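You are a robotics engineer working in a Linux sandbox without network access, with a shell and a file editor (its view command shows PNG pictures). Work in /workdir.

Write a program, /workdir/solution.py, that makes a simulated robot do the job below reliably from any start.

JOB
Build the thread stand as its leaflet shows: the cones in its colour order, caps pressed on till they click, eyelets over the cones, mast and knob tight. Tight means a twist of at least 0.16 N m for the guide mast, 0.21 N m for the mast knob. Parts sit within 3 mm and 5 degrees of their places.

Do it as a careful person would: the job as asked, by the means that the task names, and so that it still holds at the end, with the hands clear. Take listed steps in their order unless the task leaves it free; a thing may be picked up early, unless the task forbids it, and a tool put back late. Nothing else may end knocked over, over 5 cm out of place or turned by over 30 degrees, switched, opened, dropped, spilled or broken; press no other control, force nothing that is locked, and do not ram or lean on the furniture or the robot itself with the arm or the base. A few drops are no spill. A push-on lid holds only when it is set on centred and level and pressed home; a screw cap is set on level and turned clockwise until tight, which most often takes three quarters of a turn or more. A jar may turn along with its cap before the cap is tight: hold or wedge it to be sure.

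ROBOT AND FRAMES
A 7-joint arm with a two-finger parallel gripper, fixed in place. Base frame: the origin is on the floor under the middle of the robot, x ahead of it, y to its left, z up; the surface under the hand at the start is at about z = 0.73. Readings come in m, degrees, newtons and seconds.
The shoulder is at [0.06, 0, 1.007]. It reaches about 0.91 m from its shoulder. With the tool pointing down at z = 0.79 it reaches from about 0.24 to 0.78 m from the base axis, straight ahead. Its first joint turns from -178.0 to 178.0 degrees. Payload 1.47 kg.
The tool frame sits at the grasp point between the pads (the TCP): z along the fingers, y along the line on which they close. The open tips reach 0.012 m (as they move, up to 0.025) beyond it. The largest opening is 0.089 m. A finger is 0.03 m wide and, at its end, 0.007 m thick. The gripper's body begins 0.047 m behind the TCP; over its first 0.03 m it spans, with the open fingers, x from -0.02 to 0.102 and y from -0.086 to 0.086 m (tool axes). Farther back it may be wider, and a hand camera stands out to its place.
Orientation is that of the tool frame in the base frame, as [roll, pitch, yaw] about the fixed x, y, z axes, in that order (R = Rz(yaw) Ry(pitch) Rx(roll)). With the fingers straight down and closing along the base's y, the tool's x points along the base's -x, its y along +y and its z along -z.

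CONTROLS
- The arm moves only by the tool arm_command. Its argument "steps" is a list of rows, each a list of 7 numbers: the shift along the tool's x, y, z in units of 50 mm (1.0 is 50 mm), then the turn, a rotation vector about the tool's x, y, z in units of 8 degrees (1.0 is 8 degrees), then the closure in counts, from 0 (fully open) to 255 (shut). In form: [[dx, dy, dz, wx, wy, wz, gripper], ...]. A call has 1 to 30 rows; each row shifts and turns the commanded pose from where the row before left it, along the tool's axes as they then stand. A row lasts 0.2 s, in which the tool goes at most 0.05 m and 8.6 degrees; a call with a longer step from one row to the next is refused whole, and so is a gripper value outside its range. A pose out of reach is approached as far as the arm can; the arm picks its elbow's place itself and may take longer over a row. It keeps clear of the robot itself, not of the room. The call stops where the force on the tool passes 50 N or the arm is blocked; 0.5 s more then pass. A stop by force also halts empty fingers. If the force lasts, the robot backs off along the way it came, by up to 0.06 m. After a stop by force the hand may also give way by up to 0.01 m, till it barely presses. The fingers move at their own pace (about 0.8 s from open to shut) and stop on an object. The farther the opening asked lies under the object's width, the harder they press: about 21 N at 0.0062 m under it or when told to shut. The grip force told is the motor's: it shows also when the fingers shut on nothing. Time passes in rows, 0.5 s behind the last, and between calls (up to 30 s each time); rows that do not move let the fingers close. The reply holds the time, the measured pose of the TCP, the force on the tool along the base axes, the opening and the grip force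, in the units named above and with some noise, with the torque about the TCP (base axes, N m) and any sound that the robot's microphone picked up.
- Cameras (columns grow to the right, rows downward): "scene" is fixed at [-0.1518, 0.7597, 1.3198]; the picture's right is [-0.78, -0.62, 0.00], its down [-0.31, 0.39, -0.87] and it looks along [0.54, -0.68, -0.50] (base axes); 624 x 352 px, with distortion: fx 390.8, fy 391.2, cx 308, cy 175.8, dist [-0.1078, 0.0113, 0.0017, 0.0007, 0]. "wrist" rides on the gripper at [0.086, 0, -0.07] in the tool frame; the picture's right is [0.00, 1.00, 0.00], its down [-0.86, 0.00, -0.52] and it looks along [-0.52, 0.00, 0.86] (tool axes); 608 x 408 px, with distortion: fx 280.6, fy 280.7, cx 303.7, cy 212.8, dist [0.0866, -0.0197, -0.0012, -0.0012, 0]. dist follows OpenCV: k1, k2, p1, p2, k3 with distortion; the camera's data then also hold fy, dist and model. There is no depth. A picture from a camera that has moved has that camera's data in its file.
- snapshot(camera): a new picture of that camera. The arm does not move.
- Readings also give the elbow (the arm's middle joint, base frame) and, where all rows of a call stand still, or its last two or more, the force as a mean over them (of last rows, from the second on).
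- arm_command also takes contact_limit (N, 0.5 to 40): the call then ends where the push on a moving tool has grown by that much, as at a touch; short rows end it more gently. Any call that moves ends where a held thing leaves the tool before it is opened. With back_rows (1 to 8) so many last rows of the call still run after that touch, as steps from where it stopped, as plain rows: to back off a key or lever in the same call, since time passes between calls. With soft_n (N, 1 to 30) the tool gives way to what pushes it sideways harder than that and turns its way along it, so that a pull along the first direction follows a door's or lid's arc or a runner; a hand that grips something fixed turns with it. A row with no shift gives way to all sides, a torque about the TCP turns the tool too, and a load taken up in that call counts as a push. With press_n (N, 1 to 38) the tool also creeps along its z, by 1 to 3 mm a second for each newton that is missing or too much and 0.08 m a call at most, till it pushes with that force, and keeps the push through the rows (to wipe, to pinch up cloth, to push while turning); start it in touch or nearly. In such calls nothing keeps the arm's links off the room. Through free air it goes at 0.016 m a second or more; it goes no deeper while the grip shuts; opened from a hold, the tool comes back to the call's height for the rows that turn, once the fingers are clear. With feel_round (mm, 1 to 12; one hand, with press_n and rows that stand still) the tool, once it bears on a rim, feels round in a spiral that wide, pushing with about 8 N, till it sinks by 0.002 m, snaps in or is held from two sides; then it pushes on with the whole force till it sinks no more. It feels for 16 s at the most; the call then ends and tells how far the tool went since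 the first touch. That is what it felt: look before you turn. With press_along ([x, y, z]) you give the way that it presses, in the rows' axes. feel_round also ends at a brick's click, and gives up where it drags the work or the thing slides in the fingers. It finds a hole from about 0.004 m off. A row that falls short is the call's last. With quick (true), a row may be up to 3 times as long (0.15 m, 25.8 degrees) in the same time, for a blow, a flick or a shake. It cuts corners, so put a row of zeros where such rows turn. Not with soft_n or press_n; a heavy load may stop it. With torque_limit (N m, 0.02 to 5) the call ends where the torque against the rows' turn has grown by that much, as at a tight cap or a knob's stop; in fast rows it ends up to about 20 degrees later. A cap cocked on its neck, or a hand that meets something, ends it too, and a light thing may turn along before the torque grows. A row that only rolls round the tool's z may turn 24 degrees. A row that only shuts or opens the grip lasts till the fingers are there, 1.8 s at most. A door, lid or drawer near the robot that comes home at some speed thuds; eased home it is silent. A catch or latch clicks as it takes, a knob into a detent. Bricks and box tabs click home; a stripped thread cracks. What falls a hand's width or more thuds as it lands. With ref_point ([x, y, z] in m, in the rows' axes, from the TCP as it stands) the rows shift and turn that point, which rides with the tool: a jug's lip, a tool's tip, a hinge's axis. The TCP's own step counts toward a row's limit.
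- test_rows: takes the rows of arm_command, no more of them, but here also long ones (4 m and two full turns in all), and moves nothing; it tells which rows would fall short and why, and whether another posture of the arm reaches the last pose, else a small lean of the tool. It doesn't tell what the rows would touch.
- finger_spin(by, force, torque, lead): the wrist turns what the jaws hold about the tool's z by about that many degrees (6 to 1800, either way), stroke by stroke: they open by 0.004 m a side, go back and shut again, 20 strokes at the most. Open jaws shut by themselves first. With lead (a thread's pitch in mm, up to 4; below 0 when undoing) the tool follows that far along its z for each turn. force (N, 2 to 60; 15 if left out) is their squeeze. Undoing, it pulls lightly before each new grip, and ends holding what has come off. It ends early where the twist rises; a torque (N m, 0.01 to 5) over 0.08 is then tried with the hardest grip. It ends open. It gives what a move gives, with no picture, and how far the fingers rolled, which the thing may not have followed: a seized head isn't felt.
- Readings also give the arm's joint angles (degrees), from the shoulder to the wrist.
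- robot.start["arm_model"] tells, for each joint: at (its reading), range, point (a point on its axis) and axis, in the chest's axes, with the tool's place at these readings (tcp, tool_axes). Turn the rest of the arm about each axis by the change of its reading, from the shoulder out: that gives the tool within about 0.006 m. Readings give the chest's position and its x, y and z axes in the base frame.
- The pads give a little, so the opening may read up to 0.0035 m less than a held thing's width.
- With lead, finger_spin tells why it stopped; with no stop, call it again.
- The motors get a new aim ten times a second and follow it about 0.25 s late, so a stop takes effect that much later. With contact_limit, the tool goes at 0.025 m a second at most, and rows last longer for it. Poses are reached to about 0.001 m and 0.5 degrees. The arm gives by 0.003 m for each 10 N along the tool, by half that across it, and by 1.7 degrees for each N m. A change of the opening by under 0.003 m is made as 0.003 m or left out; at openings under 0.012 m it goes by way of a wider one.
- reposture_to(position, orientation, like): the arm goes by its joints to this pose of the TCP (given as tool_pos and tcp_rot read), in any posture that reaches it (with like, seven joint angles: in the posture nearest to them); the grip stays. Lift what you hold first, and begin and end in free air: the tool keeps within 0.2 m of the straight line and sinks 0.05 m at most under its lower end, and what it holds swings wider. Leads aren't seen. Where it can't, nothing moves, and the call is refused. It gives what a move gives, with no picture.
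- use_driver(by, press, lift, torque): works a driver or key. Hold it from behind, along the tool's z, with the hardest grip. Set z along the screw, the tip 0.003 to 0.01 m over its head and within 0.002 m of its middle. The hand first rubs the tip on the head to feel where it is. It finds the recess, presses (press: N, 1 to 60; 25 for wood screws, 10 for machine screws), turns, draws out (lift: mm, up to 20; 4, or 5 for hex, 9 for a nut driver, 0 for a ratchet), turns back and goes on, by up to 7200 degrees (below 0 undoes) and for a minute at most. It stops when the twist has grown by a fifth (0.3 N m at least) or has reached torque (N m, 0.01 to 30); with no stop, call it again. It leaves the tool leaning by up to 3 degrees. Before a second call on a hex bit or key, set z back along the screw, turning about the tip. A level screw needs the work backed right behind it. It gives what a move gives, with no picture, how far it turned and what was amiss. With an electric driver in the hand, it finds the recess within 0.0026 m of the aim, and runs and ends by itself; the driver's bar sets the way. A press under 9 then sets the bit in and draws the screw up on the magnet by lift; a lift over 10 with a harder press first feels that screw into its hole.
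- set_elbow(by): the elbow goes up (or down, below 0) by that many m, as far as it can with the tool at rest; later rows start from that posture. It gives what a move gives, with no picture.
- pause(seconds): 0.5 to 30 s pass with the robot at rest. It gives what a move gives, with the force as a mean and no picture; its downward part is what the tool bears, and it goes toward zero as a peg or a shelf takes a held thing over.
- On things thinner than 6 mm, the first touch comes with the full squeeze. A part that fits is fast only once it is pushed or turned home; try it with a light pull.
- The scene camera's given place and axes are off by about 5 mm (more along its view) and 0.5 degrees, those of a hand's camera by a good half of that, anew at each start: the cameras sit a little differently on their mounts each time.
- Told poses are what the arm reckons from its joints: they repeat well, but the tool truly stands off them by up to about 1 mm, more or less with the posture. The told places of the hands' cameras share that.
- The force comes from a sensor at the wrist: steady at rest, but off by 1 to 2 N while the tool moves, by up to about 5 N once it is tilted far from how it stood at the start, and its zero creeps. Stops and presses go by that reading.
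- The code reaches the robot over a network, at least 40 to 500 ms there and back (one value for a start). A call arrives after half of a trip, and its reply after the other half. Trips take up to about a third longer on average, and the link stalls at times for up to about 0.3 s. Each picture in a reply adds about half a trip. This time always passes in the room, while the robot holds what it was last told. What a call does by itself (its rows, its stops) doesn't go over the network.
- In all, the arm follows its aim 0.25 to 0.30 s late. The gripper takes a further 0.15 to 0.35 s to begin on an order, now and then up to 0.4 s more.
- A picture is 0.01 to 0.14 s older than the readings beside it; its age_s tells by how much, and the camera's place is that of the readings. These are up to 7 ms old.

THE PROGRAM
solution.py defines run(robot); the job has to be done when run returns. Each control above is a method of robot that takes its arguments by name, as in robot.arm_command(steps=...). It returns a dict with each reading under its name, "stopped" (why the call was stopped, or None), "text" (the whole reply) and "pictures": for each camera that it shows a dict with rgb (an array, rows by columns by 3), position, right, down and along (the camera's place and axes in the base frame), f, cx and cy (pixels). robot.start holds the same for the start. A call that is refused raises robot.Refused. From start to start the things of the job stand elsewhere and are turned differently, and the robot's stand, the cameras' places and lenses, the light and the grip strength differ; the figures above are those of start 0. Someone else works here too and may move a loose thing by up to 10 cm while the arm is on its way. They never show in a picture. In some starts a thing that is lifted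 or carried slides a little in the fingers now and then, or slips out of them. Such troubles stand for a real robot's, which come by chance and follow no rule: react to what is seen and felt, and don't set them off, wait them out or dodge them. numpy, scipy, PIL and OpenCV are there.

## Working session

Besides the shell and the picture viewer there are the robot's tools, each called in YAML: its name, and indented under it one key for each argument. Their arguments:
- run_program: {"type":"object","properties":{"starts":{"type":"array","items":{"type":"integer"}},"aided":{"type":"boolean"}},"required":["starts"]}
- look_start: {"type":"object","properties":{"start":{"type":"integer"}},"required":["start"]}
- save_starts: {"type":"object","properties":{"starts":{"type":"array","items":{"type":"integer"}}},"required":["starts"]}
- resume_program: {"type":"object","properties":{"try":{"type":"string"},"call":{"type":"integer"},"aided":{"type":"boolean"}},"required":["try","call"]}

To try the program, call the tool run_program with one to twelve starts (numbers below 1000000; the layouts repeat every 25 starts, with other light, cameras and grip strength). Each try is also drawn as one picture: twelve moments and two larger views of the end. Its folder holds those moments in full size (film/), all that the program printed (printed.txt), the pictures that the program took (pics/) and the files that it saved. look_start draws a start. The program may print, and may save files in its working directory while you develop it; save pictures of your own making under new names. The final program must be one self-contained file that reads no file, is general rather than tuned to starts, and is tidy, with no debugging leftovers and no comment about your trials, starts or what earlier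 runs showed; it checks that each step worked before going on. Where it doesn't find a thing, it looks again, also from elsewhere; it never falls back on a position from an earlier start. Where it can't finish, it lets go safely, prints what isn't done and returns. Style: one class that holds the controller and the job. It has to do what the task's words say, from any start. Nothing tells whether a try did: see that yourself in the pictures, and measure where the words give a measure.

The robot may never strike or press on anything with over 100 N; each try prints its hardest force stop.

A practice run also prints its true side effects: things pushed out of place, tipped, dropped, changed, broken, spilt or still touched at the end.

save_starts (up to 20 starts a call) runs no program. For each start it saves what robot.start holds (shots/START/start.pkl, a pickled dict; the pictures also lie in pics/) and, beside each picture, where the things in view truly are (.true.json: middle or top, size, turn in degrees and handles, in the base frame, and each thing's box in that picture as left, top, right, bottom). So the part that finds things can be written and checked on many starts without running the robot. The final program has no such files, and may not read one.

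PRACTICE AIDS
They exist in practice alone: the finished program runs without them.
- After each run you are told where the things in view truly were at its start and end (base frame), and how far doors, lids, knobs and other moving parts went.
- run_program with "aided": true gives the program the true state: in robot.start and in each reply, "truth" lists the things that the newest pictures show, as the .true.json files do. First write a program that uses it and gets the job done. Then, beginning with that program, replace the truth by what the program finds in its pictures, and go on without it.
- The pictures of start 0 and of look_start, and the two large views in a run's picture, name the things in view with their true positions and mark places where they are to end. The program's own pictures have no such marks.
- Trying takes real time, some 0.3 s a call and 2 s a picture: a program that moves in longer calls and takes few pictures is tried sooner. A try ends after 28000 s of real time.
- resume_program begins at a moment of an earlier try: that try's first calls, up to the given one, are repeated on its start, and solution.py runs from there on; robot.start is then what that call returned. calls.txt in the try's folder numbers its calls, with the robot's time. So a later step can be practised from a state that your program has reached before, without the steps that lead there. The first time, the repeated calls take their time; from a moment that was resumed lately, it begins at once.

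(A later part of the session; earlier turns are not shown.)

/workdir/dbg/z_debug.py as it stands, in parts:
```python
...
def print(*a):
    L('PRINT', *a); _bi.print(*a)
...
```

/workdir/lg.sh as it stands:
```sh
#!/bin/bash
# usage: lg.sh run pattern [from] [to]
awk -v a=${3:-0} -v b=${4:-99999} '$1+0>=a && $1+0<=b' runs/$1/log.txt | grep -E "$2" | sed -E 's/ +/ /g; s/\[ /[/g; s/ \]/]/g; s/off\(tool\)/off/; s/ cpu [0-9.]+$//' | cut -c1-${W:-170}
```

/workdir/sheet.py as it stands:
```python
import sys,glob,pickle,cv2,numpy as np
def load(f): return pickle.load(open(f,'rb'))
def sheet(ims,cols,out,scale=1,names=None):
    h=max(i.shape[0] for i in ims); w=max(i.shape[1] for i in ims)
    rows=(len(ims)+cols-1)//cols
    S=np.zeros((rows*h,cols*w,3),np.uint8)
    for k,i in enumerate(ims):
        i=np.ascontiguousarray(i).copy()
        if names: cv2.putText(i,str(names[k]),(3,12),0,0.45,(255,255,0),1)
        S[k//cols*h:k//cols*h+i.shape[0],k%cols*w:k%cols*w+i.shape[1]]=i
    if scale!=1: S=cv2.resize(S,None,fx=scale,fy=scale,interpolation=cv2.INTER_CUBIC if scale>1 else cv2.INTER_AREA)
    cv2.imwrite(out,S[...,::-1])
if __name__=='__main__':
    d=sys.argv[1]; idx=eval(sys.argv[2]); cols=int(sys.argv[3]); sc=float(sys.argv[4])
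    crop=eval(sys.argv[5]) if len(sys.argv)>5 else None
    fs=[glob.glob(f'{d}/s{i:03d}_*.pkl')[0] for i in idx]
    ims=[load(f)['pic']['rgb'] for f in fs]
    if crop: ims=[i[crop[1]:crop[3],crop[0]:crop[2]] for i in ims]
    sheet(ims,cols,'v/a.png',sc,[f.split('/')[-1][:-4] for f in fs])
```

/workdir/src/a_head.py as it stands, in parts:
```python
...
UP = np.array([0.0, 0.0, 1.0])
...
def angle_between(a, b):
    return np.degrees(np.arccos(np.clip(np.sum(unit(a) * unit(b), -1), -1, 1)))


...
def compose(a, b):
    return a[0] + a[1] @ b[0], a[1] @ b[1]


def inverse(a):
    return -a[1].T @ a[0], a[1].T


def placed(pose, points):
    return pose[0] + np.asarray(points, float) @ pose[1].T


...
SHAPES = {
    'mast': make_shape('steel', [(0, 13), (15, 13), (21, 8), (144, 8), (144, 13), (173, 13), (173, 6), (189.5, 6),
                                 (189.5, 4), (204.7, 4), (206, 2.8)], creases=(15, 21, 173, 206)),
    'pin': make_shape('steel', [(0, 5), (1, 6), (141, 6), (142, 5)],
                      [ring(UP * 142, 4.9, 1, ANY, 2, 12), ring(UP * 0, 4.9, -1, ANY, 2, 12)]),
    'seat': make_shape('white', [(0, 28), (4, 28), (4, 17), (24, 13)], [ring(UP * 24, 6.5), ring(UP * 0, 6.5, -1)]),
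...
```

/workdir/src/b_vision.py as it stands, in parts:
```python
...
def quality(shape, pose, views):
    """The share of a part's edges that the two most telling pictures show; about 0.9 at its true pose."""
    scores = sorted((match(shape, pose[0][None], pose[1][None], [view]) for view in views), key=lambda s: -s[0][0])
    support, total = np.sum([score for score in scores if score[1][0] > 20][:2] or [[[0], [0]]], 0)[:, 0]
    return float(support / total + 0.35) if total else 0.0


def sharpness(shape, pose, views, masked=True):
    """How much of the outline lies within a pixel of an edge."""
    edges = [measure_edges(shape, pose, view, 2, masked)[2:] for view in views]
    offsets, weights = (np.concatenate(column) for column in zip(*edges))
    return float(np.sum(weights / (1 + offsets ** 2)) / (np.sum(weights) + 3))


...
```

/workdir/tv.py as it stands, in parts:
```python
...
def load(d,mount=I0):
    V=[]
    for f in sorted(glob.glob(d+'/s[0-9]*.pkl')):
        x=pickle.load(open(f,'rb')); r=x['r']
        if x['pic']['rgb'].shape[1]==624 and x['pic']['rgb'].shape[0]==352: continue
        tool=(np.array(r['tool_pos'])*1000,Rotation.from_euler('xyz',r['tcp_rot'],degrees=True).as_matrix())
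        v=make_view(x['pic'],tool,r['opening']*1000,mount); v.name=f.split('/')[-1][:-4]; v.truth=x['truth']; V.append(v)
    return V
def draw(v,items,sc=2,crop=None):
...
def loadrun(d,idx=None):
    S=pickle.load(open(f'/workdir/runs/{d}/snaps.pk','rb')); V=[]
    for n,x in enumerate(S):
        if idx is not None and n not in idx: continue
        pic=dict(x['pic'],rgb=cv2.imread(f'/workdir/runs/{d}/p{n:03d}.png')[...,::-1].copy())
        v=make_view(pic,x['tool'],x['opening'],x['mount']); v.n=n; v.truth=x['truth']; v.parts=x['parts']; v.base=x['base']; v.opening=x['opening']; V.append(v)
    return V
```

```bash
cd /workdir; W=190 ./lg.sh 013_start18 'STEP|hold|aim|peck|PRINT|examine|sits|plan|took|pressed|RECOVER|  cap|TOUCH|snap [0-9]' 868 1250 | head -120
```

```text
 868 c396 snap 72 [483.5 357.7 936.9] wrist 185 J [40 17 0 100 0 62 -5]
 868 c396 sits cap True [484.9 360.7 882.] err [-0.1 0.7 -1.] tilt 0.0/0 q0.84
 868 c396 === STEP cap [0. -114. 0.] real 1458
 876 c399 snap 73 [99.5 677.9 853.4] wrist 287 J [70 53 30 62 -25 71 -96]
 881 c401 snap 74 [80.7 653.5 853.6] wrist 180 J [80 43 12 75 -9 63 5]
 881 c401 examine cap True [73, 74] [84.4 671.8 738.5] err [0.4 -0.2 -0.5] tilt 180.0/180 q1.00
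 881 c401 plan cap none
 881 c401 plan cap none
 881 c401 plan cap none
 881 c401 plan cap none
 881 c401 plan cap cost 39.2 pick [662.8 88.7 755.1 134.8 41.4 -43.5] place [495.1 76.9 764.5 133.1 -17.5 30.3] lift 2.5 lean -120 open 45
 892 c404 snap 75 [74.5 663. 799.9] wrist 135 J [109 42 -11 101 -91 41 136]
 892 c404 examine cap True [75] [83.6 669.9 738.] err [-0.4 -2.1 -1.] tilt 180.0/180 q0.81
 892 c404 plan cap none
 892 c404 plan cap none
 892 c404 plan cap none
 892 c404 plan cap none
 892 c404 plan cap cost 38.9 pick [663.4 89. 756.1 118.4 30.4 -58.6] place [493.2 76.5 765.1 113.5 -5. 28.6] lift 1.9 lean -114 open 45
 907 c408 took cap o28.0 grasp [-2.9 0. 17.1]
 913 c412 snap 76 [175. 479.6 800.] wrist 113 J [36 34 34 108 7 59 54]
 913 c412 hold cap moved [-0.6 0.3 -0.5] [0. -0.1 0.] [155.2 475.9 788.] err [0.2 0.9 1.] tilt 84.8/83 q0.93 sh0.85
 922 c416 RECOVER cap [164.5 478.2 754.4]
 927 c419 snap 77 [190. 464.9 987.8] wrist 78 J [43 2 32 111 -1 67 102]
 932 c421 snap 78 [171.7 507.4 987.5] wrist 180 J [42 11 39 103 -8 69 5]
 937 c423 snap 79 [135.5 476.4 987.7] wrist 282 J [34 2 47 112 -2 67 -100]
 937 c423 cap [153.8 475.6 753.8] err [-0.2 0.6 0.8] tilt 94.9/90 q0.91
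 946 c428 snap 80 [171.7 476.9 871.3] wrist 287 J [74 11 2 121 -1 49 -107]
 952 c430 snap 81 [150.5 457.7 872.1] wrist 180 J [80 6 -1 126 0 48 0]
 952 c430 examine cap True [80, 81] [154.9 475.2 752.1] err [0.9 0.2 -0.9] tilt 90.0/90 q0.95
 952 c430 plan cap cost 15.6 pick [479.7 80.3 764.1 109.1 9.8 -59.2] place [573.3 31.6 896.4 113.5 17.2 24.6] lift 0.0 lean -30 open 45
 958 c433 snap 82 [139.6 472.6 808.7] wrist 109 J [113 26 -11 125 -68 62 146]
 958 c433 examine cap True [80, 81, 82] [154.7 474.7 752.] err [0.7 -0.3 -1.] tilt 90.0/90 q0.91
 958 c433 plan cap cost 14.6 pick [478.7 80.3 764.1 110.9 11.7 -58.8] place [573.4 31.6 896.4 113.5 17.2 24.6] lift 0.0 lean -30 open 45
 965 c436 PRINT Trying again, as the fingers met something above the cap.
 969 c438 RECOVER cap [163.5 476.4 752.]
 974 c441 snap 83 [189.4 463.2 987.9] wrist 78 J [91 1 -17 112 0 67 101]
 980 c443 snap 84 [169.5 504.7 988.1] wrist 180 J [91 8 -14 103 2 68 -2]
 985 c445 snap 85 [134.3 475.2 987.9] wrist 282 J [86 1 -5 112 0 67 -102]
 985 c445 cap [154.7 475.5 752.6] err [0.7 0.5 -0.4] tilt 91.4/90 q0.93
 989 c448 snap 86 [173. 477.2 870.5] wrist 287 J [87 11 -11 121 2 48 -109]
 995 c450 snap 87 [150.7 456.9 870.] wrist 180 J [92 7 -14 126 2 47 -2]
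 995 c450 examine cap True [86, 87] [155.3 475. 752.3] err [1.3 0. -0.7] tilt 90.0/90 q0.95
 995 c450 plan cap cost 15.5 pick [479.6 80.3 764.1 109.1 9.7 -59.2] place [573.3 31.6 896.4 113.5 17.2 24.6] lift 0.0 lean -30 open 45
1001 c453 snap 88 [141.3 471.9 808.7] wrist 109 J [114 27 -12 125 -68 62 146]
1001 c453 examine cap True [86, 87, 88] [155.4 474.8 752.2] err [1.4 -0.2 -0.8] tilt 90.0/90 q0.95
1001 c453 plan cap cost 14.4 pick [479.4 80.3 764.1 108.9 9.6 -59.2] place [573.3 31.6 896.4 113.5 17.2 24.6] lift 0.0 lean -30 open 45
1011 c457 took cap o27.5 grasp [1.4 -0. 25.8]
1017 c460 snap 89 [547.6 300.1 948.9] wrist 114 J [39 37 -26 73 38 94 45]
1017 c460 hold cap moved [-5.9 0. 9.3] [-0. -20.4 0.] [532.7 310.6 929.] err [-3.3 2.6 -8.] tilt 20.2/1 q0.56 sh0.51
1017 c460 aim [538.6 308.6 884.9] off -0.88 -1.24
1024 c463 . 4r [547.6 303.2 912.7] F [-0.6 0. 0.5] Tz 0.0 o27.5 stops so far: 1 stopped in row 4: TOUCH
1024 c463 peck cap miss off 0.15 -0.72 over rim -6.2
1024 c464 snap 90 [547.6 303.2 912.7] wrist 113 J [53 29 -31 90 24 71 50]
1024 c464 hold cap moved [-10.3 0.3 -0.6] [-0. -33.7 -0.] [534.8 311.8 888.6] err [-6.2 3.8 -9.4] tilt 33.9/19 q0.55 sh0.56
1024 c464 peck cap miss off -9.75 -0.41 over rim -3.8
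1031 c468 . 1r [555.9 297. 913.9] F [-0.7 0.2 0.5] Tz -0.01 o27.5 stops so far: 1 stopped in row 1: TOUCH
1031 c468 peck cap miss off 0.45 -0.05 over rim -2.6
1031 c469 snap 91 [555.9 297. 913.9] wrist 114 J [52 30 -31 88 25 72 49]
1031 c469 hold cap moved [-0.3 0.2 -0.1] [0. -0. 0.] [542.7 305.6 890.] err [-6.3 3.6 -9.] tilt 33.9/19 q0.59 sh0.55
1031 c469 peck cap miss off 0.15 0.12 over rim -2.5
1036 c472 . 4r [556.6 297.8 913.9] F [-0.6 -0.3 1.4] Tz 0.0 o27.5 stops so far: 1 stopped in row 3: TOUCH
1036 c472 peck cap miss off 0.27 -0.87 over rim -2.5
1043 c477 . 4r [555.8 297.6 914.] F [-0.3 0. 0.9] Tz 0.0 o27.5 stops so far: 1 stopped in row 3: TOUCH
1043 c477 peck cap miss off -0.27 -0.31 over rim -2.4
1049 c481 . 4r [555.6 297.5 914.] F [-0.3 -0.4 1.2] Tz 0.0 o27.5 stops so far: 1 stopped in row 3: TOUCH
1049 c481 peck cap miss off -0.37 -0.06 over rim -2.4
1053 c484 . 4r [555.4 297. 913.9] F [-0.6 -0.3 1.3] Tz 0.0 o27.2 stops so far: 1 stopped in row 3: TOUCH
1053 c484 peck cap miss off -0.25 0.47 over rim -2.5
1059 c488 . 4r [556.1 296.9 914.] F [-0.4 -0.4 1.2] Tz 0.0 o27.2 stops so far: 1 stopped in row 2: TOUCH
1059 c488 peck cap miss off 0.37 0.09 over rim -2.4
1064 c492 . 4r [556.3 296.6 914.1] F [-0.5 -0.1 1.] Tz 0.0 o27.2 stops so far: 1 stopped in row 3: TOUCH
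1064 c492 peck cap miss off 0.70 0.28 over rim -2.3
1068 c495 . 4r [555.7 296.3 914.1] F [-0.5 -0.3 1.3] Tz 0.0 o27.2 stops so far: 1 stopped in row 3: TOUCH
1068 c495 peck cap miss off 0.38 0.87 over rim -2.3
1074 c499 . 4r [555.1 297.7 914.] F [-0.4 -0.2 0.9] Tz 0.0 o27.2 stops so far: 1 stopped in row 3: TOUCH
1074 c499 peck cap miss off -0.89 0.06 over rim -2.4
1080 c503 . 4r [556.6 297. 913.8] F [-0.3 -0.3 1.7] Tz 0.0 o27.2 stops so far: 1 stopped in row 3: TOUCH
1080 c503 peck cap miss off 0.72 -0.22 over rim -2.6
1080 c504 snap 92 [556.6 297. 913.8] wrist 114 J [50 30 -29 88 24 72 50]
1080 c504 hold cap moved [-3.3 -0. -0.1] [-0. -11.6 -0.] [541.9 306.6 889.4] err [-8.1 4.6 -9.6] tilt 45.5/19 q0.67 sh0.57
1080 c504 peck cap miss off -2.51 -0.23 over rim -1.9
1088 c509 peck cap ON off 1.75 -0.73 over rim -15.2
1106 c521 pressed False [558.6 295.4 895.6] [2.9 -1.9 12.]
1116 c526 . 9r [539.1 309.1 908.7] F [-0.1 0.2 1.2] Tz 0.0 o0.0 stops so far: 1 stopped in row 6: TOUCH
1147 c547 pressed False [536.5 307.6 908.5] [0.3 -0.8 24.3]
1147 c547 PRINT Trying again, as a cap did not click.
1152 c549 RECOVER cap [538.8 308.9 864.8]
1157 c552 snap 93 [547.9 281.2 987.3] wrist 78 J [59 21 -35 91 12 72 94]
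1162 c554 snap 94 [563.3 324.7 987.8] wrist 180 J [47 26 -18 80 8 76 -5]
1167 c556 snap 95 [517.2 328.9 988.4] wrist 282 J [40 17 -5 91 2 71 -103]
1167 c556 cap [582. 273.9 748.] err [0. 0.9 -0.] tilt 177.2/180 q1.00
1173 c559 snap 96 [615.3 237.5 857.] wrist 290 J [23 37 -6 83 19 68 -123]
1180 c562 snap 97 [595.1 272.6 866.5] wrist 151 J [42 47 -30 69 26 85 15]
1180 c562 examine cap True [96, 97] [582.9 272.8 747.6] err [0.9 -0.2 -0.4] tilt 180.0/180 q0.85
1180 c562 plan cap none
1180 c562 plan cap none
1180 c562 plan cap none
1180 c562 plan cap none
1180 c562 plan cap none
1189 c565 snap 98 [586. 260.6 865.6] wrist 76 J [57 34 -43 98 44 62 73]
1195 c568 snap 99 [595.6 272.2 865.7] wrist 151 J [43 47 -30 69 27 84 14]
1195 c568 examine cap True [98, 99] [582.7 272.9 747.1] err [0.7 -0.1 -0.9] tilt 180.0/180 q0.77
1195 c568 plan cap none
1195 c568 plan cap none
1195 c568 plan cap none
1195 c568 plan cap none
1195 c568 plan cap none
1204 c571 snap 100 [585.4 260.9 864.8] wrist 76 J [56 34 -42 98 43 62 74]
1210 c574 snap 101 [595.4 272.4 865.4] wrist 151 J [42 47 -29 69 26 84 15]
1210 c574 examine cap True [100, 101] [582.4 272.9 747.4] err [0.4 -0.1 -0.6] tilt 180.0/180 q0.74
1210 c574 plan cap none
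1210 c574 plan cap none
1210 c574 plan cap none
1210 c574 plan cap none
1210 c574 plan cap none
1219 c577 snap 102 [585.1 260.3 866.4] wrist 76 J [56 34 -43 98 43 62 73]
1225 c580 snap 103 [595.4 272.4 865.9] wrist 150 J [42 46 -29 69 26 84 15]
1225 c580 examine cap True [102, 103] [582.6 272.9 747.3] err [0.6 -0.1 -0.7] tilt 180.0/180 q0.76
1225 c580 plan cap none
1225 c580 plan cap none
```

```bash
cd /workdir; W=220 ./lg.sh 013_start18 '.' 952 1017 | grep -v plan | head -40; cat > t30.py <<'E'
from tv import *
run=sys.argv[1]; idx=[int(a) for a in sys.argv[2].split(',')]; sc=float(sys.argv[3]) if len(sys.argv)>3 else 1
V=loadrun(run,idx)
ims=[]
for v in V:
    items=[(SHAPES[k],p) for k,p,h in v.parts if p is not None and (h or len(sys.argv)>4)]
    ims.append(draw(v,items,sc))
sheet(ims,2 if len(ims)>1 else 1,'v/a.png')
E
python3 t30.py 013_start18 88,89,90,92 1.3
```

```text
 952 c430 snap 81 [150.5 457.7 872.1] wrist 180 J [80 6 -1 126 0 48 0]
 952 c430 examine cap True [80, 81] [154.9 475.2 752.1] err [0.9 0.2 -0.9] tilt 90.0/90 q0.95
 958 c433 snap 82 [139.6 472.6 808.7] wrist 109 J [113 26 -11 125 -68 62 146]
 958 c433 examine cap True [80, 81, 82] [154.7 474.7 752.] err [0.7 -0.3 -1.] tilt 90.0/90 q0.91
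 964 c435 . 10r [140.6 471.8 771.7] F [-0.1 0.2 -0.3] Tz -0.07 o44.7 stops so far: 1 stopped in row 10: the arm was blocked (arm near the robot's body)
 965 c436 . 1r [140.5 472.1 773.] F [-0.4 0.3 -0.2] Tz -0.09 o44.7 stops so far: 1
 965 c436 PRINT Trying again, as the fingers met something above the cap.
 966 c437 . 1r [140.5 472.1 772.9] F [-0.3 0.1 -0.5] Tz -0.05 o58.7 stops so far: 1
 969 c438 . 5r [140.4 471.5 812.5] F [-0.2 0.2 -0.4] Tz -0.06 o58.7 stops so far: 1
 969 c438 RECOVER cap [163.5 476.4 752.]
 971 c439 . 1r [140.6 471.4 824.9] F [-0.3 0.2 -0.5] Tz -0.06 o88.7 stops so far: 1
 974 c440 . 11r [189.4 463.2 987.9] F [-0.2 0.2 0.1] Tz 0.0 o88.7 stops so far: 1
 974 c441 snap 83 [189.4 463.2 987.9] wrist 78 J [91 1 -17 112 0 67 101]
 980 c442 . 16r [169.5 504.7 988.1] F [-0.3 -0.3 0.2] Tz 0.0 o88.7 stops so far: 1
 980 c443 snap 84 [169.5 504.7 988.1] wrist 180 J [91 8 -14 103 2 68 -2]
 985 c444 . 15r [134.3 475.2 987.9] F [-0.3 0. 0.] Tz 0.0 o88.7 stops so far: 1
 985 c445 snap 85 [134.3 475.2 987.9] wrist 282 J [86 1 -5 112 0 67 -102]
 985 c445 locate
 985 c445 cap [154.7 475.5 752.6] err [0.7 0.5 -0.4] tilt 91.4/90 q0.93
 985 c445 knob [689. 106. 745.8] tilt 0.2 q0.00
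 985 c445 guide [359.4 289. 759.1] err [0.4 1. -1.9] tilt 0.3/0 q0.96
 988 c446 . 4r [173. 476.5 888.5] F [-0.6 -0.3 0.7] Tz 0.0 o88.7 stops so far: 1
 989 c447 . 1r [173. 477.2 870.5] F [0. -0.4 0.3] Tz 0.0 o88.7 stops so far: 1
 989 c448 snap 86 [173. 477.2 870.5] wrist 287 J [87 11 -11 121 2 48 -109]
 995 c449 . 16r [150.7 456.9 870.] F [-0.3 -0.2 0.3] Tz 0.0 o88.7 stops so far: 1
 995 c450 snap 87 [150.7 456.9 870.] wrist 180 J [92 7 -14 126 2 47 -2]
 995 c450 examine cap True [86, 87] [155.3 475. 752.3] err [1.3 0. -0.7] tilt 90.0/90 q0.95
1000 c451 . 14r [141.7 473.1 816.6] F [-0.5 0.2 0.] Tz -0.07 o45.2 stops so far: 1
1001 c452 . 1r [141.3 471.9 808.7] F [-0.4 -0.1 -0.3] Tz -0.02 o45.2 stops so far: 1
1001 c453 snap 88 [141.3 471.9 808.7] wrist 109 J [114 27 -12 125 -68 62 146]
1001 c453 examine cap True [86, 87, 88] [155.4 474.8 752.2] err [1.4 -0.2 -0.8] tilt 90.0/90 q0.95
1004 c454 . 1r [140.3 472. 808.7] F [-0.1 0. -0.3] Tz -0.03 o45.2 stops so far: 1
1007 c455 . 10r [141.5 473.2 763.7] F [-0.6 0.3 0.1] Tz -0.07 o45.2 stops so far: 1
1009 c456 . 1r [141.4 473.2 764.] F [-0.3 0. 0.7] Tz -0.01 o27.5 stops so far: 1
1011 c457 . 4r [141.3 472.6 794.] F [-0.5 -0.1 -0.5] Tz -0.03 o27.5 stops so far: 1
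1011 c457 took cap o27.5 grasp [1.4 -0. 25.8]
1012 c458 . 1r [142. 472.5 810.4] F [-0.6 -0.1 -0.2] Tz -0.03 o27.5 stops so far: 1
1017 c459 . 16r [547.6 300.1 948.9] F [-0.1 -0.4 0.4] Tz -0.01 o27.5 stops so far: 1
1017 c460 snap 89 [547.6 300.1 948.9] wrist 114 J [39 37 -26 73 38 94 45]
1017 c460 hold cap moved [-5.9 0. 9.3] [-0. -20.4 0.] [532.7 310.6 929.] err [-3.3 2.6 -8.] tilt 20.2/1 q0.56 sh0.51
```

View /workdir/v/a.png

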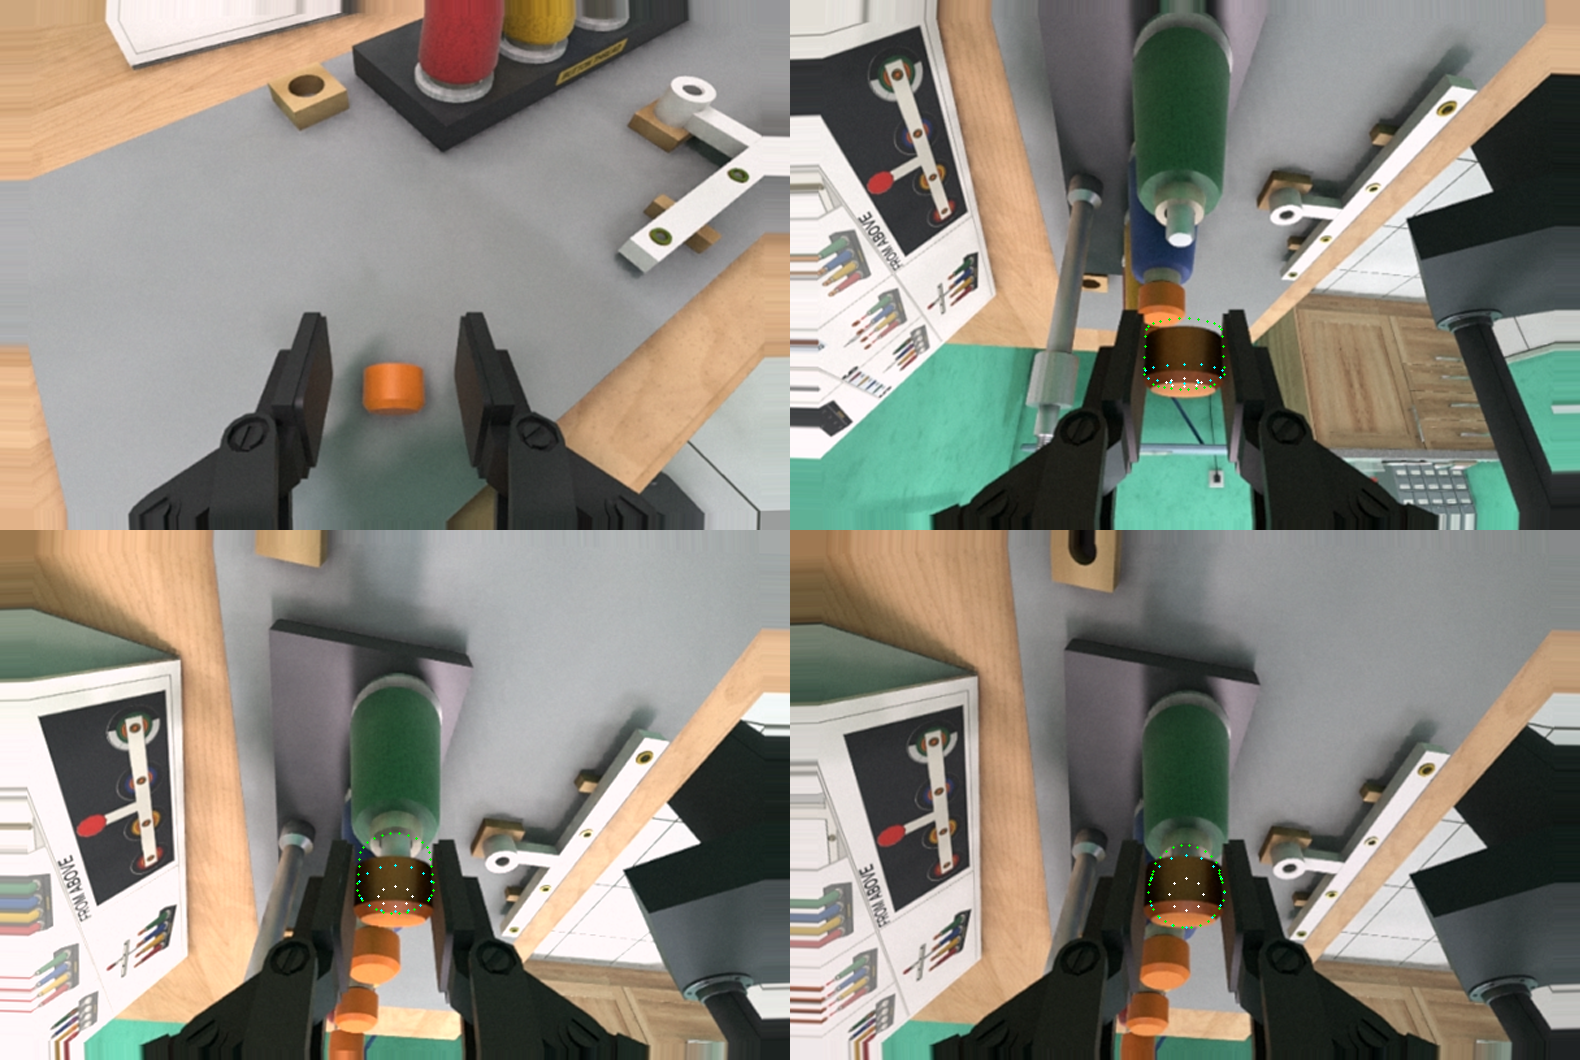

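```bash
cd /workdir; cat > t31.py <<'E'
from tv import *
# true in-hand motion of parts, relative to the hold taken at the grasp
for d in sorted(glob.glob('runs/0[01]*/snaps.pk')):
    S=pickle.load(open(d,'rb')); name=d.split('/')[1]
    first=None; n_held=0
    for n,x in enumerate(S):
        h=[(k,p) for k,p,hh in x['parts'] if hh]
        if not h: first=None; continue
        k,p=h[0]
        if first is None: first=compose(inverse(x['tool']),p); n_held+=1
        p=compose(x['tool'],first)
        mid=placed(p,SHAPES[k].middle if k!='guide' else [-27.5,0,10])
        T=[t for t in x['truth'] if k in t['name'].split()]
        if not T: continue
        t=min(T,key=lambda t:np.linalg.norm(np.array(t['centre'])*1000-mid)); e=np.array(t['centre'])*1000-mid
        tilt=angle_between(UP,p[1][:,2])
        if np.linalg.norm(e)<45 and (np.linalg.norm(e)>3.2 or abs(tilt-t['tilt'])>3):
            print(name,n,k,'world',e.round(1),'tool',(e@x['tool'][1]).round(1),'tilt %.0f/%s'%(tilt,t['tilt']),'lean %.0f'%angle_between(-UP,x['tool'][1][:,2]))
    print('  ',name,'held',n_held)
E
python3 t31.py | cut -c1-150; grep -h "slipped\|not where" runs/0*/log.txt -c | tr '\n' ' '; grep "slipped\|not where" runs/0*/log.txt | cut -c1-140
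```

```text
   010_start0 held 0
   010_start20 held 0
   010_start8 held 0
011_start0 19 pin world [-1.5  2.4 -2.5] tool [ 2.8 -0.6  2.5] tilt 0/4 lean 0
   011_start0 held 4
   011_start20 held 7
011_start8 19 pin world [ 1.  -3.5 -1.6] tool [3.7 0.3 1.6] tilt 0/0 lean 0
   011_start8 held 3
012_start0 18 pin world [  0.3   0.3 -12.6] tool [ 0.4 -0.3 12.6] tilt 0/0 lean 0
012_start0 19 pin world [  1.6  -0.6 -12. ] tool [ 1.5  0.6 12. ] tilt 0/3 lean 0
012_start0 20 pin world [  1.5  -0.5 -11. ] tool [ 1.5  0.5 11. ] tilt 0/2 lean 0
012_start0 27 pin world [-0.5  0.1  0.3] tool [-0.5  0.3  0.2] tilt 0/180 lean 60
012_start0 32 pin world [ 2.9 -0.  -0.2] tool [2.9 0.  0.2] tilt 0/4 lean 0
   012_start0 held 6
   012_start20 held 20
   012_start5 held 3
013_start0 16 pin world [ -0.6  -0.2 -12.7] tool [-0.  -0.7 12.7] tilt 0/1 lean 0
013_start0 17 pin world [ -0.6  -0.8 -12.5] tool [-0.2 -0.8 12.5] tilt 2/1 lean 2
013_start0 53 yellow world [ 3.6 -0.  -0.8] tool [3.6 0.  0.8] tilt 0/0 lean 0
   013_start0 held 26
   013_start11 held 21
013_start18 89 cap world [-2.1  1.2  2.2] tool [-3.2  0.2 -0.8] tilt 0/1 lean 30
013_start18 90 cap world [-1.6  1.3  2.6] tool [-2.5 -0.1 -2.2] tilt 20/19 lean 10
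013_start18 91 cap world [-1.9  1.5  2.4] tool [-2.8 -0.1 -1.9] tilt 20/19 lean 10
013_start18 92 cap world [-1.6  1.5  2.5] tool [-2.6 -0.3 -2.1] tilt 20/19 lean 10
   013_start18 held 18
013_start2 28 pin world [ 8.8  0.2 -1.3] tool [ 8.8 -0.3  1.3] tilt 0/0 lean 0
013_start2 29 pin world [ 8.4  0.6 -3. ] tool [ 8.8 -0.5  1.5] tilt 10/9 lean 10
013_start2 30 pin world [ 6.8 -0.4 -3.6] tool [7.6 0.4 1.3] tilt 18/18 lean 18
013_start2 31 pin world [ 6.8  0.4 -3. ] tool [ 7.4 -0.4  0.8] tilt 18/19 lean 18
   013_start2 held 5
   013_start5 held 26
013_start8 53 blue world [ 3.8  0.  -1.1] tool [ 3.8 -0.   1.1] tilt 0/1 lean 0
013_start8 54 blue world [ 3.7  0.2 -1.8] tool [ 3.8 -0.2  1.6] tilt 4/4 lean 4
013_start8 55 blue world [ 3.9 -0.5 -1.8] tool [4.1 0.5 1.5] tilt 4/4 lean 4
013_start8 56 blue world [ 3.9 -0.4 -1.6] tool [4.  0.4 1.3] tilt 4/4 lean 4
013_start8 57 blue world [ 4.3  0.2 -1.7] tool [ 4.4 -0.2  1.4] tilt 4/4 lean 4
013_start8 58 blue world [ 4.  -0.3 -2. ] tool [4.2 0.3 1.7] tilt 4/4 lean 4
013_start8 59 blue world [ 4.3 -0.5 -1.6] tool [4.4 0.5 1.3] tilt 4/4 lean 4
013_start8 60 blue world [ 4.1 -0.3 -1.8] tool [4.2 0.3 1.5] tilt 4/4 lean 4
013_start8 61 blue world [ 3.8  0.5 -8.4] tool [ 4.4 -0.4  8.1] tilt 4/4 lean 4
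013_start8 62 blue world [ 3.2  0.5 -8.3] tool [ 3.8 -0.4  8.1] tilt 4/4 lean 4
013_start8 63 blue world [ 3.3 -0.3 -8.2] tool [3.9 0.3 8. ] tilt 4/4 lean 4
013_start8 64 blue world [ 3.2 -0.3 -8.2] tool [3.8 0.3 8. ] tilt 4/4 lean 4
013_start8 65 blue world [ 3.4  0.2 -7.9] tool [ 4.  -0.1  7.7] tilt 4/4 lean 4
013_start8 66 blue world [ 4.3 -0.3 -8.2] tool [4.3 0.3 8.2] tilt 0/1 lean 0
   013_start8 held 20
0 0 0 0 0 0 0 0 0 0 0 0 0 0 0 0 0 0 0 0 2 0 2 0 0 0 1 0 0 0 1 0 runs/011_start0/log.txt:  84 c30   PRINT Trying again, as the mast is not where it was.
runs/011_start0/log.txt: 442 c240   PRINT Trying again, as the pin slipped out of the fingers.
runs/011_start8/log.txt: 202 c107   PRINT Trying again, as the pin is not where it was.
runs/011_start8/log.txt: 311 c193   PRINT Trying again, as the pin is not where it was.
runs/013_start0/log.txt: 391 c201   PRINT Trying again, as the seat slipped out of the fingers.
runs/013_start5/log.txt: 538 c276   PRINT Trying again, as the blue is not where it was.
```

```bash
cd /workdir; n=$(grep -n "snap 51 " runs/013_start8/log.txt | cut -d: -f1); sed -n "$n,+60p" runs/013_start8/log.txt | grep -E 'STEP|hold|aim|peck|PRINT|examine|sits|plan|took|snap' | sed -E 's/ +/ /g' | cut -c1-170 | head -24; echo; n=$(grep -n "snap 51 " runs/013_start0/log.txt | cut -d: -f1); sed -n "$n,+30p" runs/013_start0/log.txt | grep -E 'STEP|hold|aim|peck|PRINT|examine|sits|plan|took|snap'| sed -E 's/ +/ /g' | cut -c1-170 | head -14; echo; ./lg.sh 013_start5 'STEP|hold|aim|peck|PRINT|examine|sits|plan|took|snap|  blue' 520 590
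```

```text
 470 c280 snap 51 [544.9 138.6 910.8] wrist 164 J [ 1 4 16 125 -6 42 21]
 470 c280 sits yellow True [547. 137.6 820.8] err [ 0. -1.4 0.8] tilt 0.0/0 q0.49
 470 c280 === STEP blue [ 0. -38. 0.] real 801 cpu 56
 470 c280 plan blue cost 0.8 pick [665.3 34.3 836.5 165.3 0.1 0.3] place [490.9 7.2 865.2 172.8 0. -0. ] lift 0.0 lean 0 open 59 cpu 0.2
 475 c284 snap 52 [610.2 375.2 881.9] wrist 165 J [ 22 46 20 66 -15 70 22]
 475 c284 examine blue True [52] [606.4 373.7 791.8] err [-3.6 -1.3 0.8] tilt 0.0/0 q0.82 cpu 0.1
 475 c284 plan blue cost 0.7 pick [662. 34.4 836.3 164.5 0. 0. ] place [490.9 7.2 865.2 172.8 0. -0. ] lift 0.0 lean 0 open 59 cpu 0.2
 482 c288 took blue o40.7 grasp [ 0.3 -0. 96.1]
 486 c291 snap 53 [ 546.2 61.2 1009.2] wrist 173 J [ -3 3 11 106 -1 71 8]
 486 c291 hold blue moved [2.5 0. 9.3] [-0.1 4.4 0. ] [544.7 61. 955.7] err [-5.3 -0. -8.3] tilt 4.0/1 q0.84 sh0.65
 486 c291 aim [547. 61.6 768.8] off(tool) 0.00 0.00
 497 c296 peck blue miss off(tool) 0.34 -0.52 over rim -105.2
 497 c297 snap 54 [552.1 61.6 886.8] wrist 173 J [ -3 13 10 114 -2 57 9]
 497 c297 hold blue moved [ 0. 0.5 -0.1] [-0.1 0. 0. ] [547.1 61.6 833.6] err [-5.9 -0.4 -7.4] tilt 0.3/4 q0.76 sh0.65
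 497 c297 peck blue miss off(tool) 0.38 -0.03 over rim -105.2
 516 c301 peck blue miss off(tool) 2.17 0.26 over rim -105.2
 516 c302 snap 55 [553.9 61.3 886.8] wrist 173 J [ -2 13 10 113 -2 57 8]
 516 c302 hold blue moved [-0.2 0.1 -0. ] [-0. 0. 0.] [548.7 61.2 833.7] err [-6.3 0.2 -7.3] tilt 0.4/4 q0.77 sh0.73
 516 c302 peck blue miss off(tool) 1.97 0.31 over rim -105.1
 535 c307 peck blue miss off(tool) 1.96 -0.59 over rim -105.3
 535 c308 snap 56 [553.9 62.2 886.6] wrist 173 J [ -2 13 10 113 -2 57 8]
 535 c308 hold blue moved [-0.2 0.2 -0.1] [-0.1 0. 0. ] [548.5 62. 833.6] err [-6.5 0. -7.4] tilt 0.4/4 q0.79 sh0.69
 535 c308 peck blue miss off(tool) 1.80 -0.42 over rim -105.2
 555 c314 peck blue miss off(tool) 1.59 0.18 over rim -105.1

 524 c270 snap 51 [497.5 164.1 909.8] wrist 190 J [ 1 4 20 123 -2 54 -8]
 524 c270 sits red True [497.2 164.3 820.8] err [-0.8 0.3 0.8] tilt 0.0/0 q0.53
 524 c270 === STEP yellow [ 0. 38. 0.] real 829 cpu 63
 524 c270 plan yellow cost 1.5 pick [444.5 43.4 836.5 187. 0.1 0.1] place [446.1 11.4 865.2 168.6 -0. 0. ] lift 0.0 lean 0 open 59 cpu 0.2
 529 c274 snap 52 [382.7 305.2 881.5] wrist 187 J [ 13 2 30 130 -1 48 -6]
 529 c274 examine yellow True [52] [379.6 302. 791.8] err [-3.4 -3. 0.8] tilt 0.0/0 q0.91 cpu 0.1
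 529 c274 plan yellow cost 1.4 pick [439.7 43.4 836.3 187.4 0. 0. ] place [446.1 11.4 865.2 168.6 -0. 0. ] lift 0.0 lean 0 open 59 cpu 0.2
 538 c278 took yellow o41.6 grasp [ 0.7 -0. 96.6]
 543 c282 snap 53 [ 496.8 88.1 1008.4] wrist 169 J [ -3 -6 14 116 1 69 10]
 543 c282 hold yellow moved [ 1.9 -0.1 7.4] [-0. 3.9 0. ] [495.8 88.1 956.3] err [-5.2 0.1 -6.7] tilt 3.8/0 q0.86 sh0.67
 543 c282 aim [497.3 88.3 768.8] off(tool) 0.00 0.00
 554 c285 peck yellow ON off(tool) -0.98 -0.52 over rim -123.8
 557 c288 snap 54 [502.3 88.3 912.3] wrist 169 J [ -2 3 13 122 0 59 11]
 557 c288 sits yellow True [497.3 88.3 820.8] err [1.3 0.3 0.8] tilt 0.0/0 q0.64

 530 c269 peck yellow ON off -0.06 -0.37 over rim -118.1
 532 c272 snap 52 [429. 414.4 910.] wrist 107 J [47 18 5 105 -14 56 84]
 532 c272 sits yellow True [430.5 414.6 821.1] err [-0.5 0.6 1.1] tilt 0.0/0 q0.74
 532 c272 === STEP blue [0. -38. 0.] real 865
 532 c272 plan blue cost 1.3 pick [673.7 68.5 837.2 106.6 0.2 -0.1] place [556.9 40.4 865.5 74.6 -0. 0.] lift 0.0 lean -0 open 59
 538 c276 snap 53 [307. 626.9 882.9] wrist 107 J [60 47 14 63 -11 71 78]
 538 c276 examine blue False [53] [307.4 626.8 792.8] tilt 0.2 q0.25
 538 c276 PRINT Trying again, as the blue is not where it was.
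 546 c281 snap 54 [381.7 571.3 974.5] wrist 83 J [47 39 14 63 7 78 93]
 552 c284 snap 55 [295.1 593.2 989.2] wrist 180 J [45 23 29 91 -14 54 8]
 556 c286 snap 56 [214.6 637.7 975.3] wrist 277 J [61 44 37 60 -39 86 -79]
 556 c286 blue [239. 596. 795.1] err [-1. 1. 4.1] tilt 0.0/0 q0.78
 556 c286 plan blue cost 1.2 pick [622.3 73.3 839.6 279.5 0. 0.] place [556.9 40.4 865.5 254.6 0. -0.] lift 0.0 lean 0 open 59
 560 c289 snap 57 [238.9 595.8 885.7] wrist 280 J [44 41 42 82 -29 68 -83]
 560 c289 examine blue True [57] [240.5 595.9 792.1] err [0.5 0.9 1.1] tilt 0.0/0 q0.77
 560 c289 plan blue cost 1.2 pick [622.6 73.2 836.6 282.5 0. 0.] place [556.9 40.4 865.5 254.6 0. -0.] lift 0.0 lean -0 open 59
 569 c293 took blue o40.9 grasp [1. 0. 95.9]
 573 c296 snap 58 [484.8 361.1 1008.2] wrist 255 J [9 19 38 90 -12 75 -67]
 573 c296 hold blue moved [0.4 0.3 -0.1] [-0.1 0.1 0.] [484.3 362.3 964.5] err [0.3 0.3 1.5] tilt 0.1/0 q0.83 sh0.88
 573 c296 aim [484.2 360.8 769.1] off 0.00 0.00
 584 c299 peck blue ON off 0.48 0.04 over rim -118.2
 587 c302 snap 59 [484.6 359.3 909.7] wrist 255 J [10 23 36 101 -15 60 -64]
 587 c302 sits blue True [484.2 360.8 821.1] err [0.2 0.8 1.1] tilt 0.0/0 q0.69
 587 c302 === STEP green [0. -114. 0.] real 938
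 587 c302 plan green cost 0.3 pick [634.1 79.4 836.4 254. 0.1 -0.] place [568.1 32.7 865.5 272.3 0. -0.] lift 0.0 lean -0 open 59
```

```bash
cd /workdir; cat > t32.py <<'E'
from tv import *
def truepose(v,k,near):
    T=[t for t in v.truth if k in t['name'].split()]
    mid=placed(near,SHAPES[k].middle)
    t=min(T,key=lambda t:np.linalg.norm(np.array(t['centre'])*1000-mid))
    return np.array(t['centre'])*1000-near[1]@SHAPES[k].middle,near[1]
ims=[]
for run,n,k in (('013_start8',52,'blue'),('013_start8',53,'blue'),('013_start0',52,'yellow'),('013_start0',53,'yellow'),('013_start2',27,'pin'),('013_start2',28,'pin')):
    v=loadrun(run,[n])[0]
    c=[(p,h) for kk,p,h in v.parts if kk==k and p is not None]
    p=min(c,key=lambda a:np.linalg.norm((a[0][0]-v.tool[0])[:2]))[0]
    tp=truepose(v,k,(p[0],np.eye(3)))
    print(run,n,'prior err',p[0]-tp[0],'q true %.2f sh %.2f'%(quality(SHAPES[k],tp,[v]),sharpness(SHAPES[k],tp,[v])))
    ims.append(draw(v,[(SHAPES[k],tp)],2,(placed(tp,SHAPES[k].middle*1.3),260)))
sheet(ims,3,'v/a.png')
E
python3 t32.py
```

```text
013_start8 52 prior err [-0.77 -0.13  1.08] q true 0.71 sh 0.71
013_start8 53 prior err [-4.15 -0.3   1.14] q true 0.69 sh 0.60
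013_start0 52 prior err [-0.24  0.71  1.03] q true 0.84 sh 0.56
013_start0 53 prior err [-3.7  -0.07  0.84] q true 0.85 sh 0.54
013_start2 27 prior err [-0.4   0.8  -3.31] q true 0.75 sh 0.53
013_start2 28 prior err [-8.58 -0.2   1.3 ] q true 0.72 sh 0.74
```

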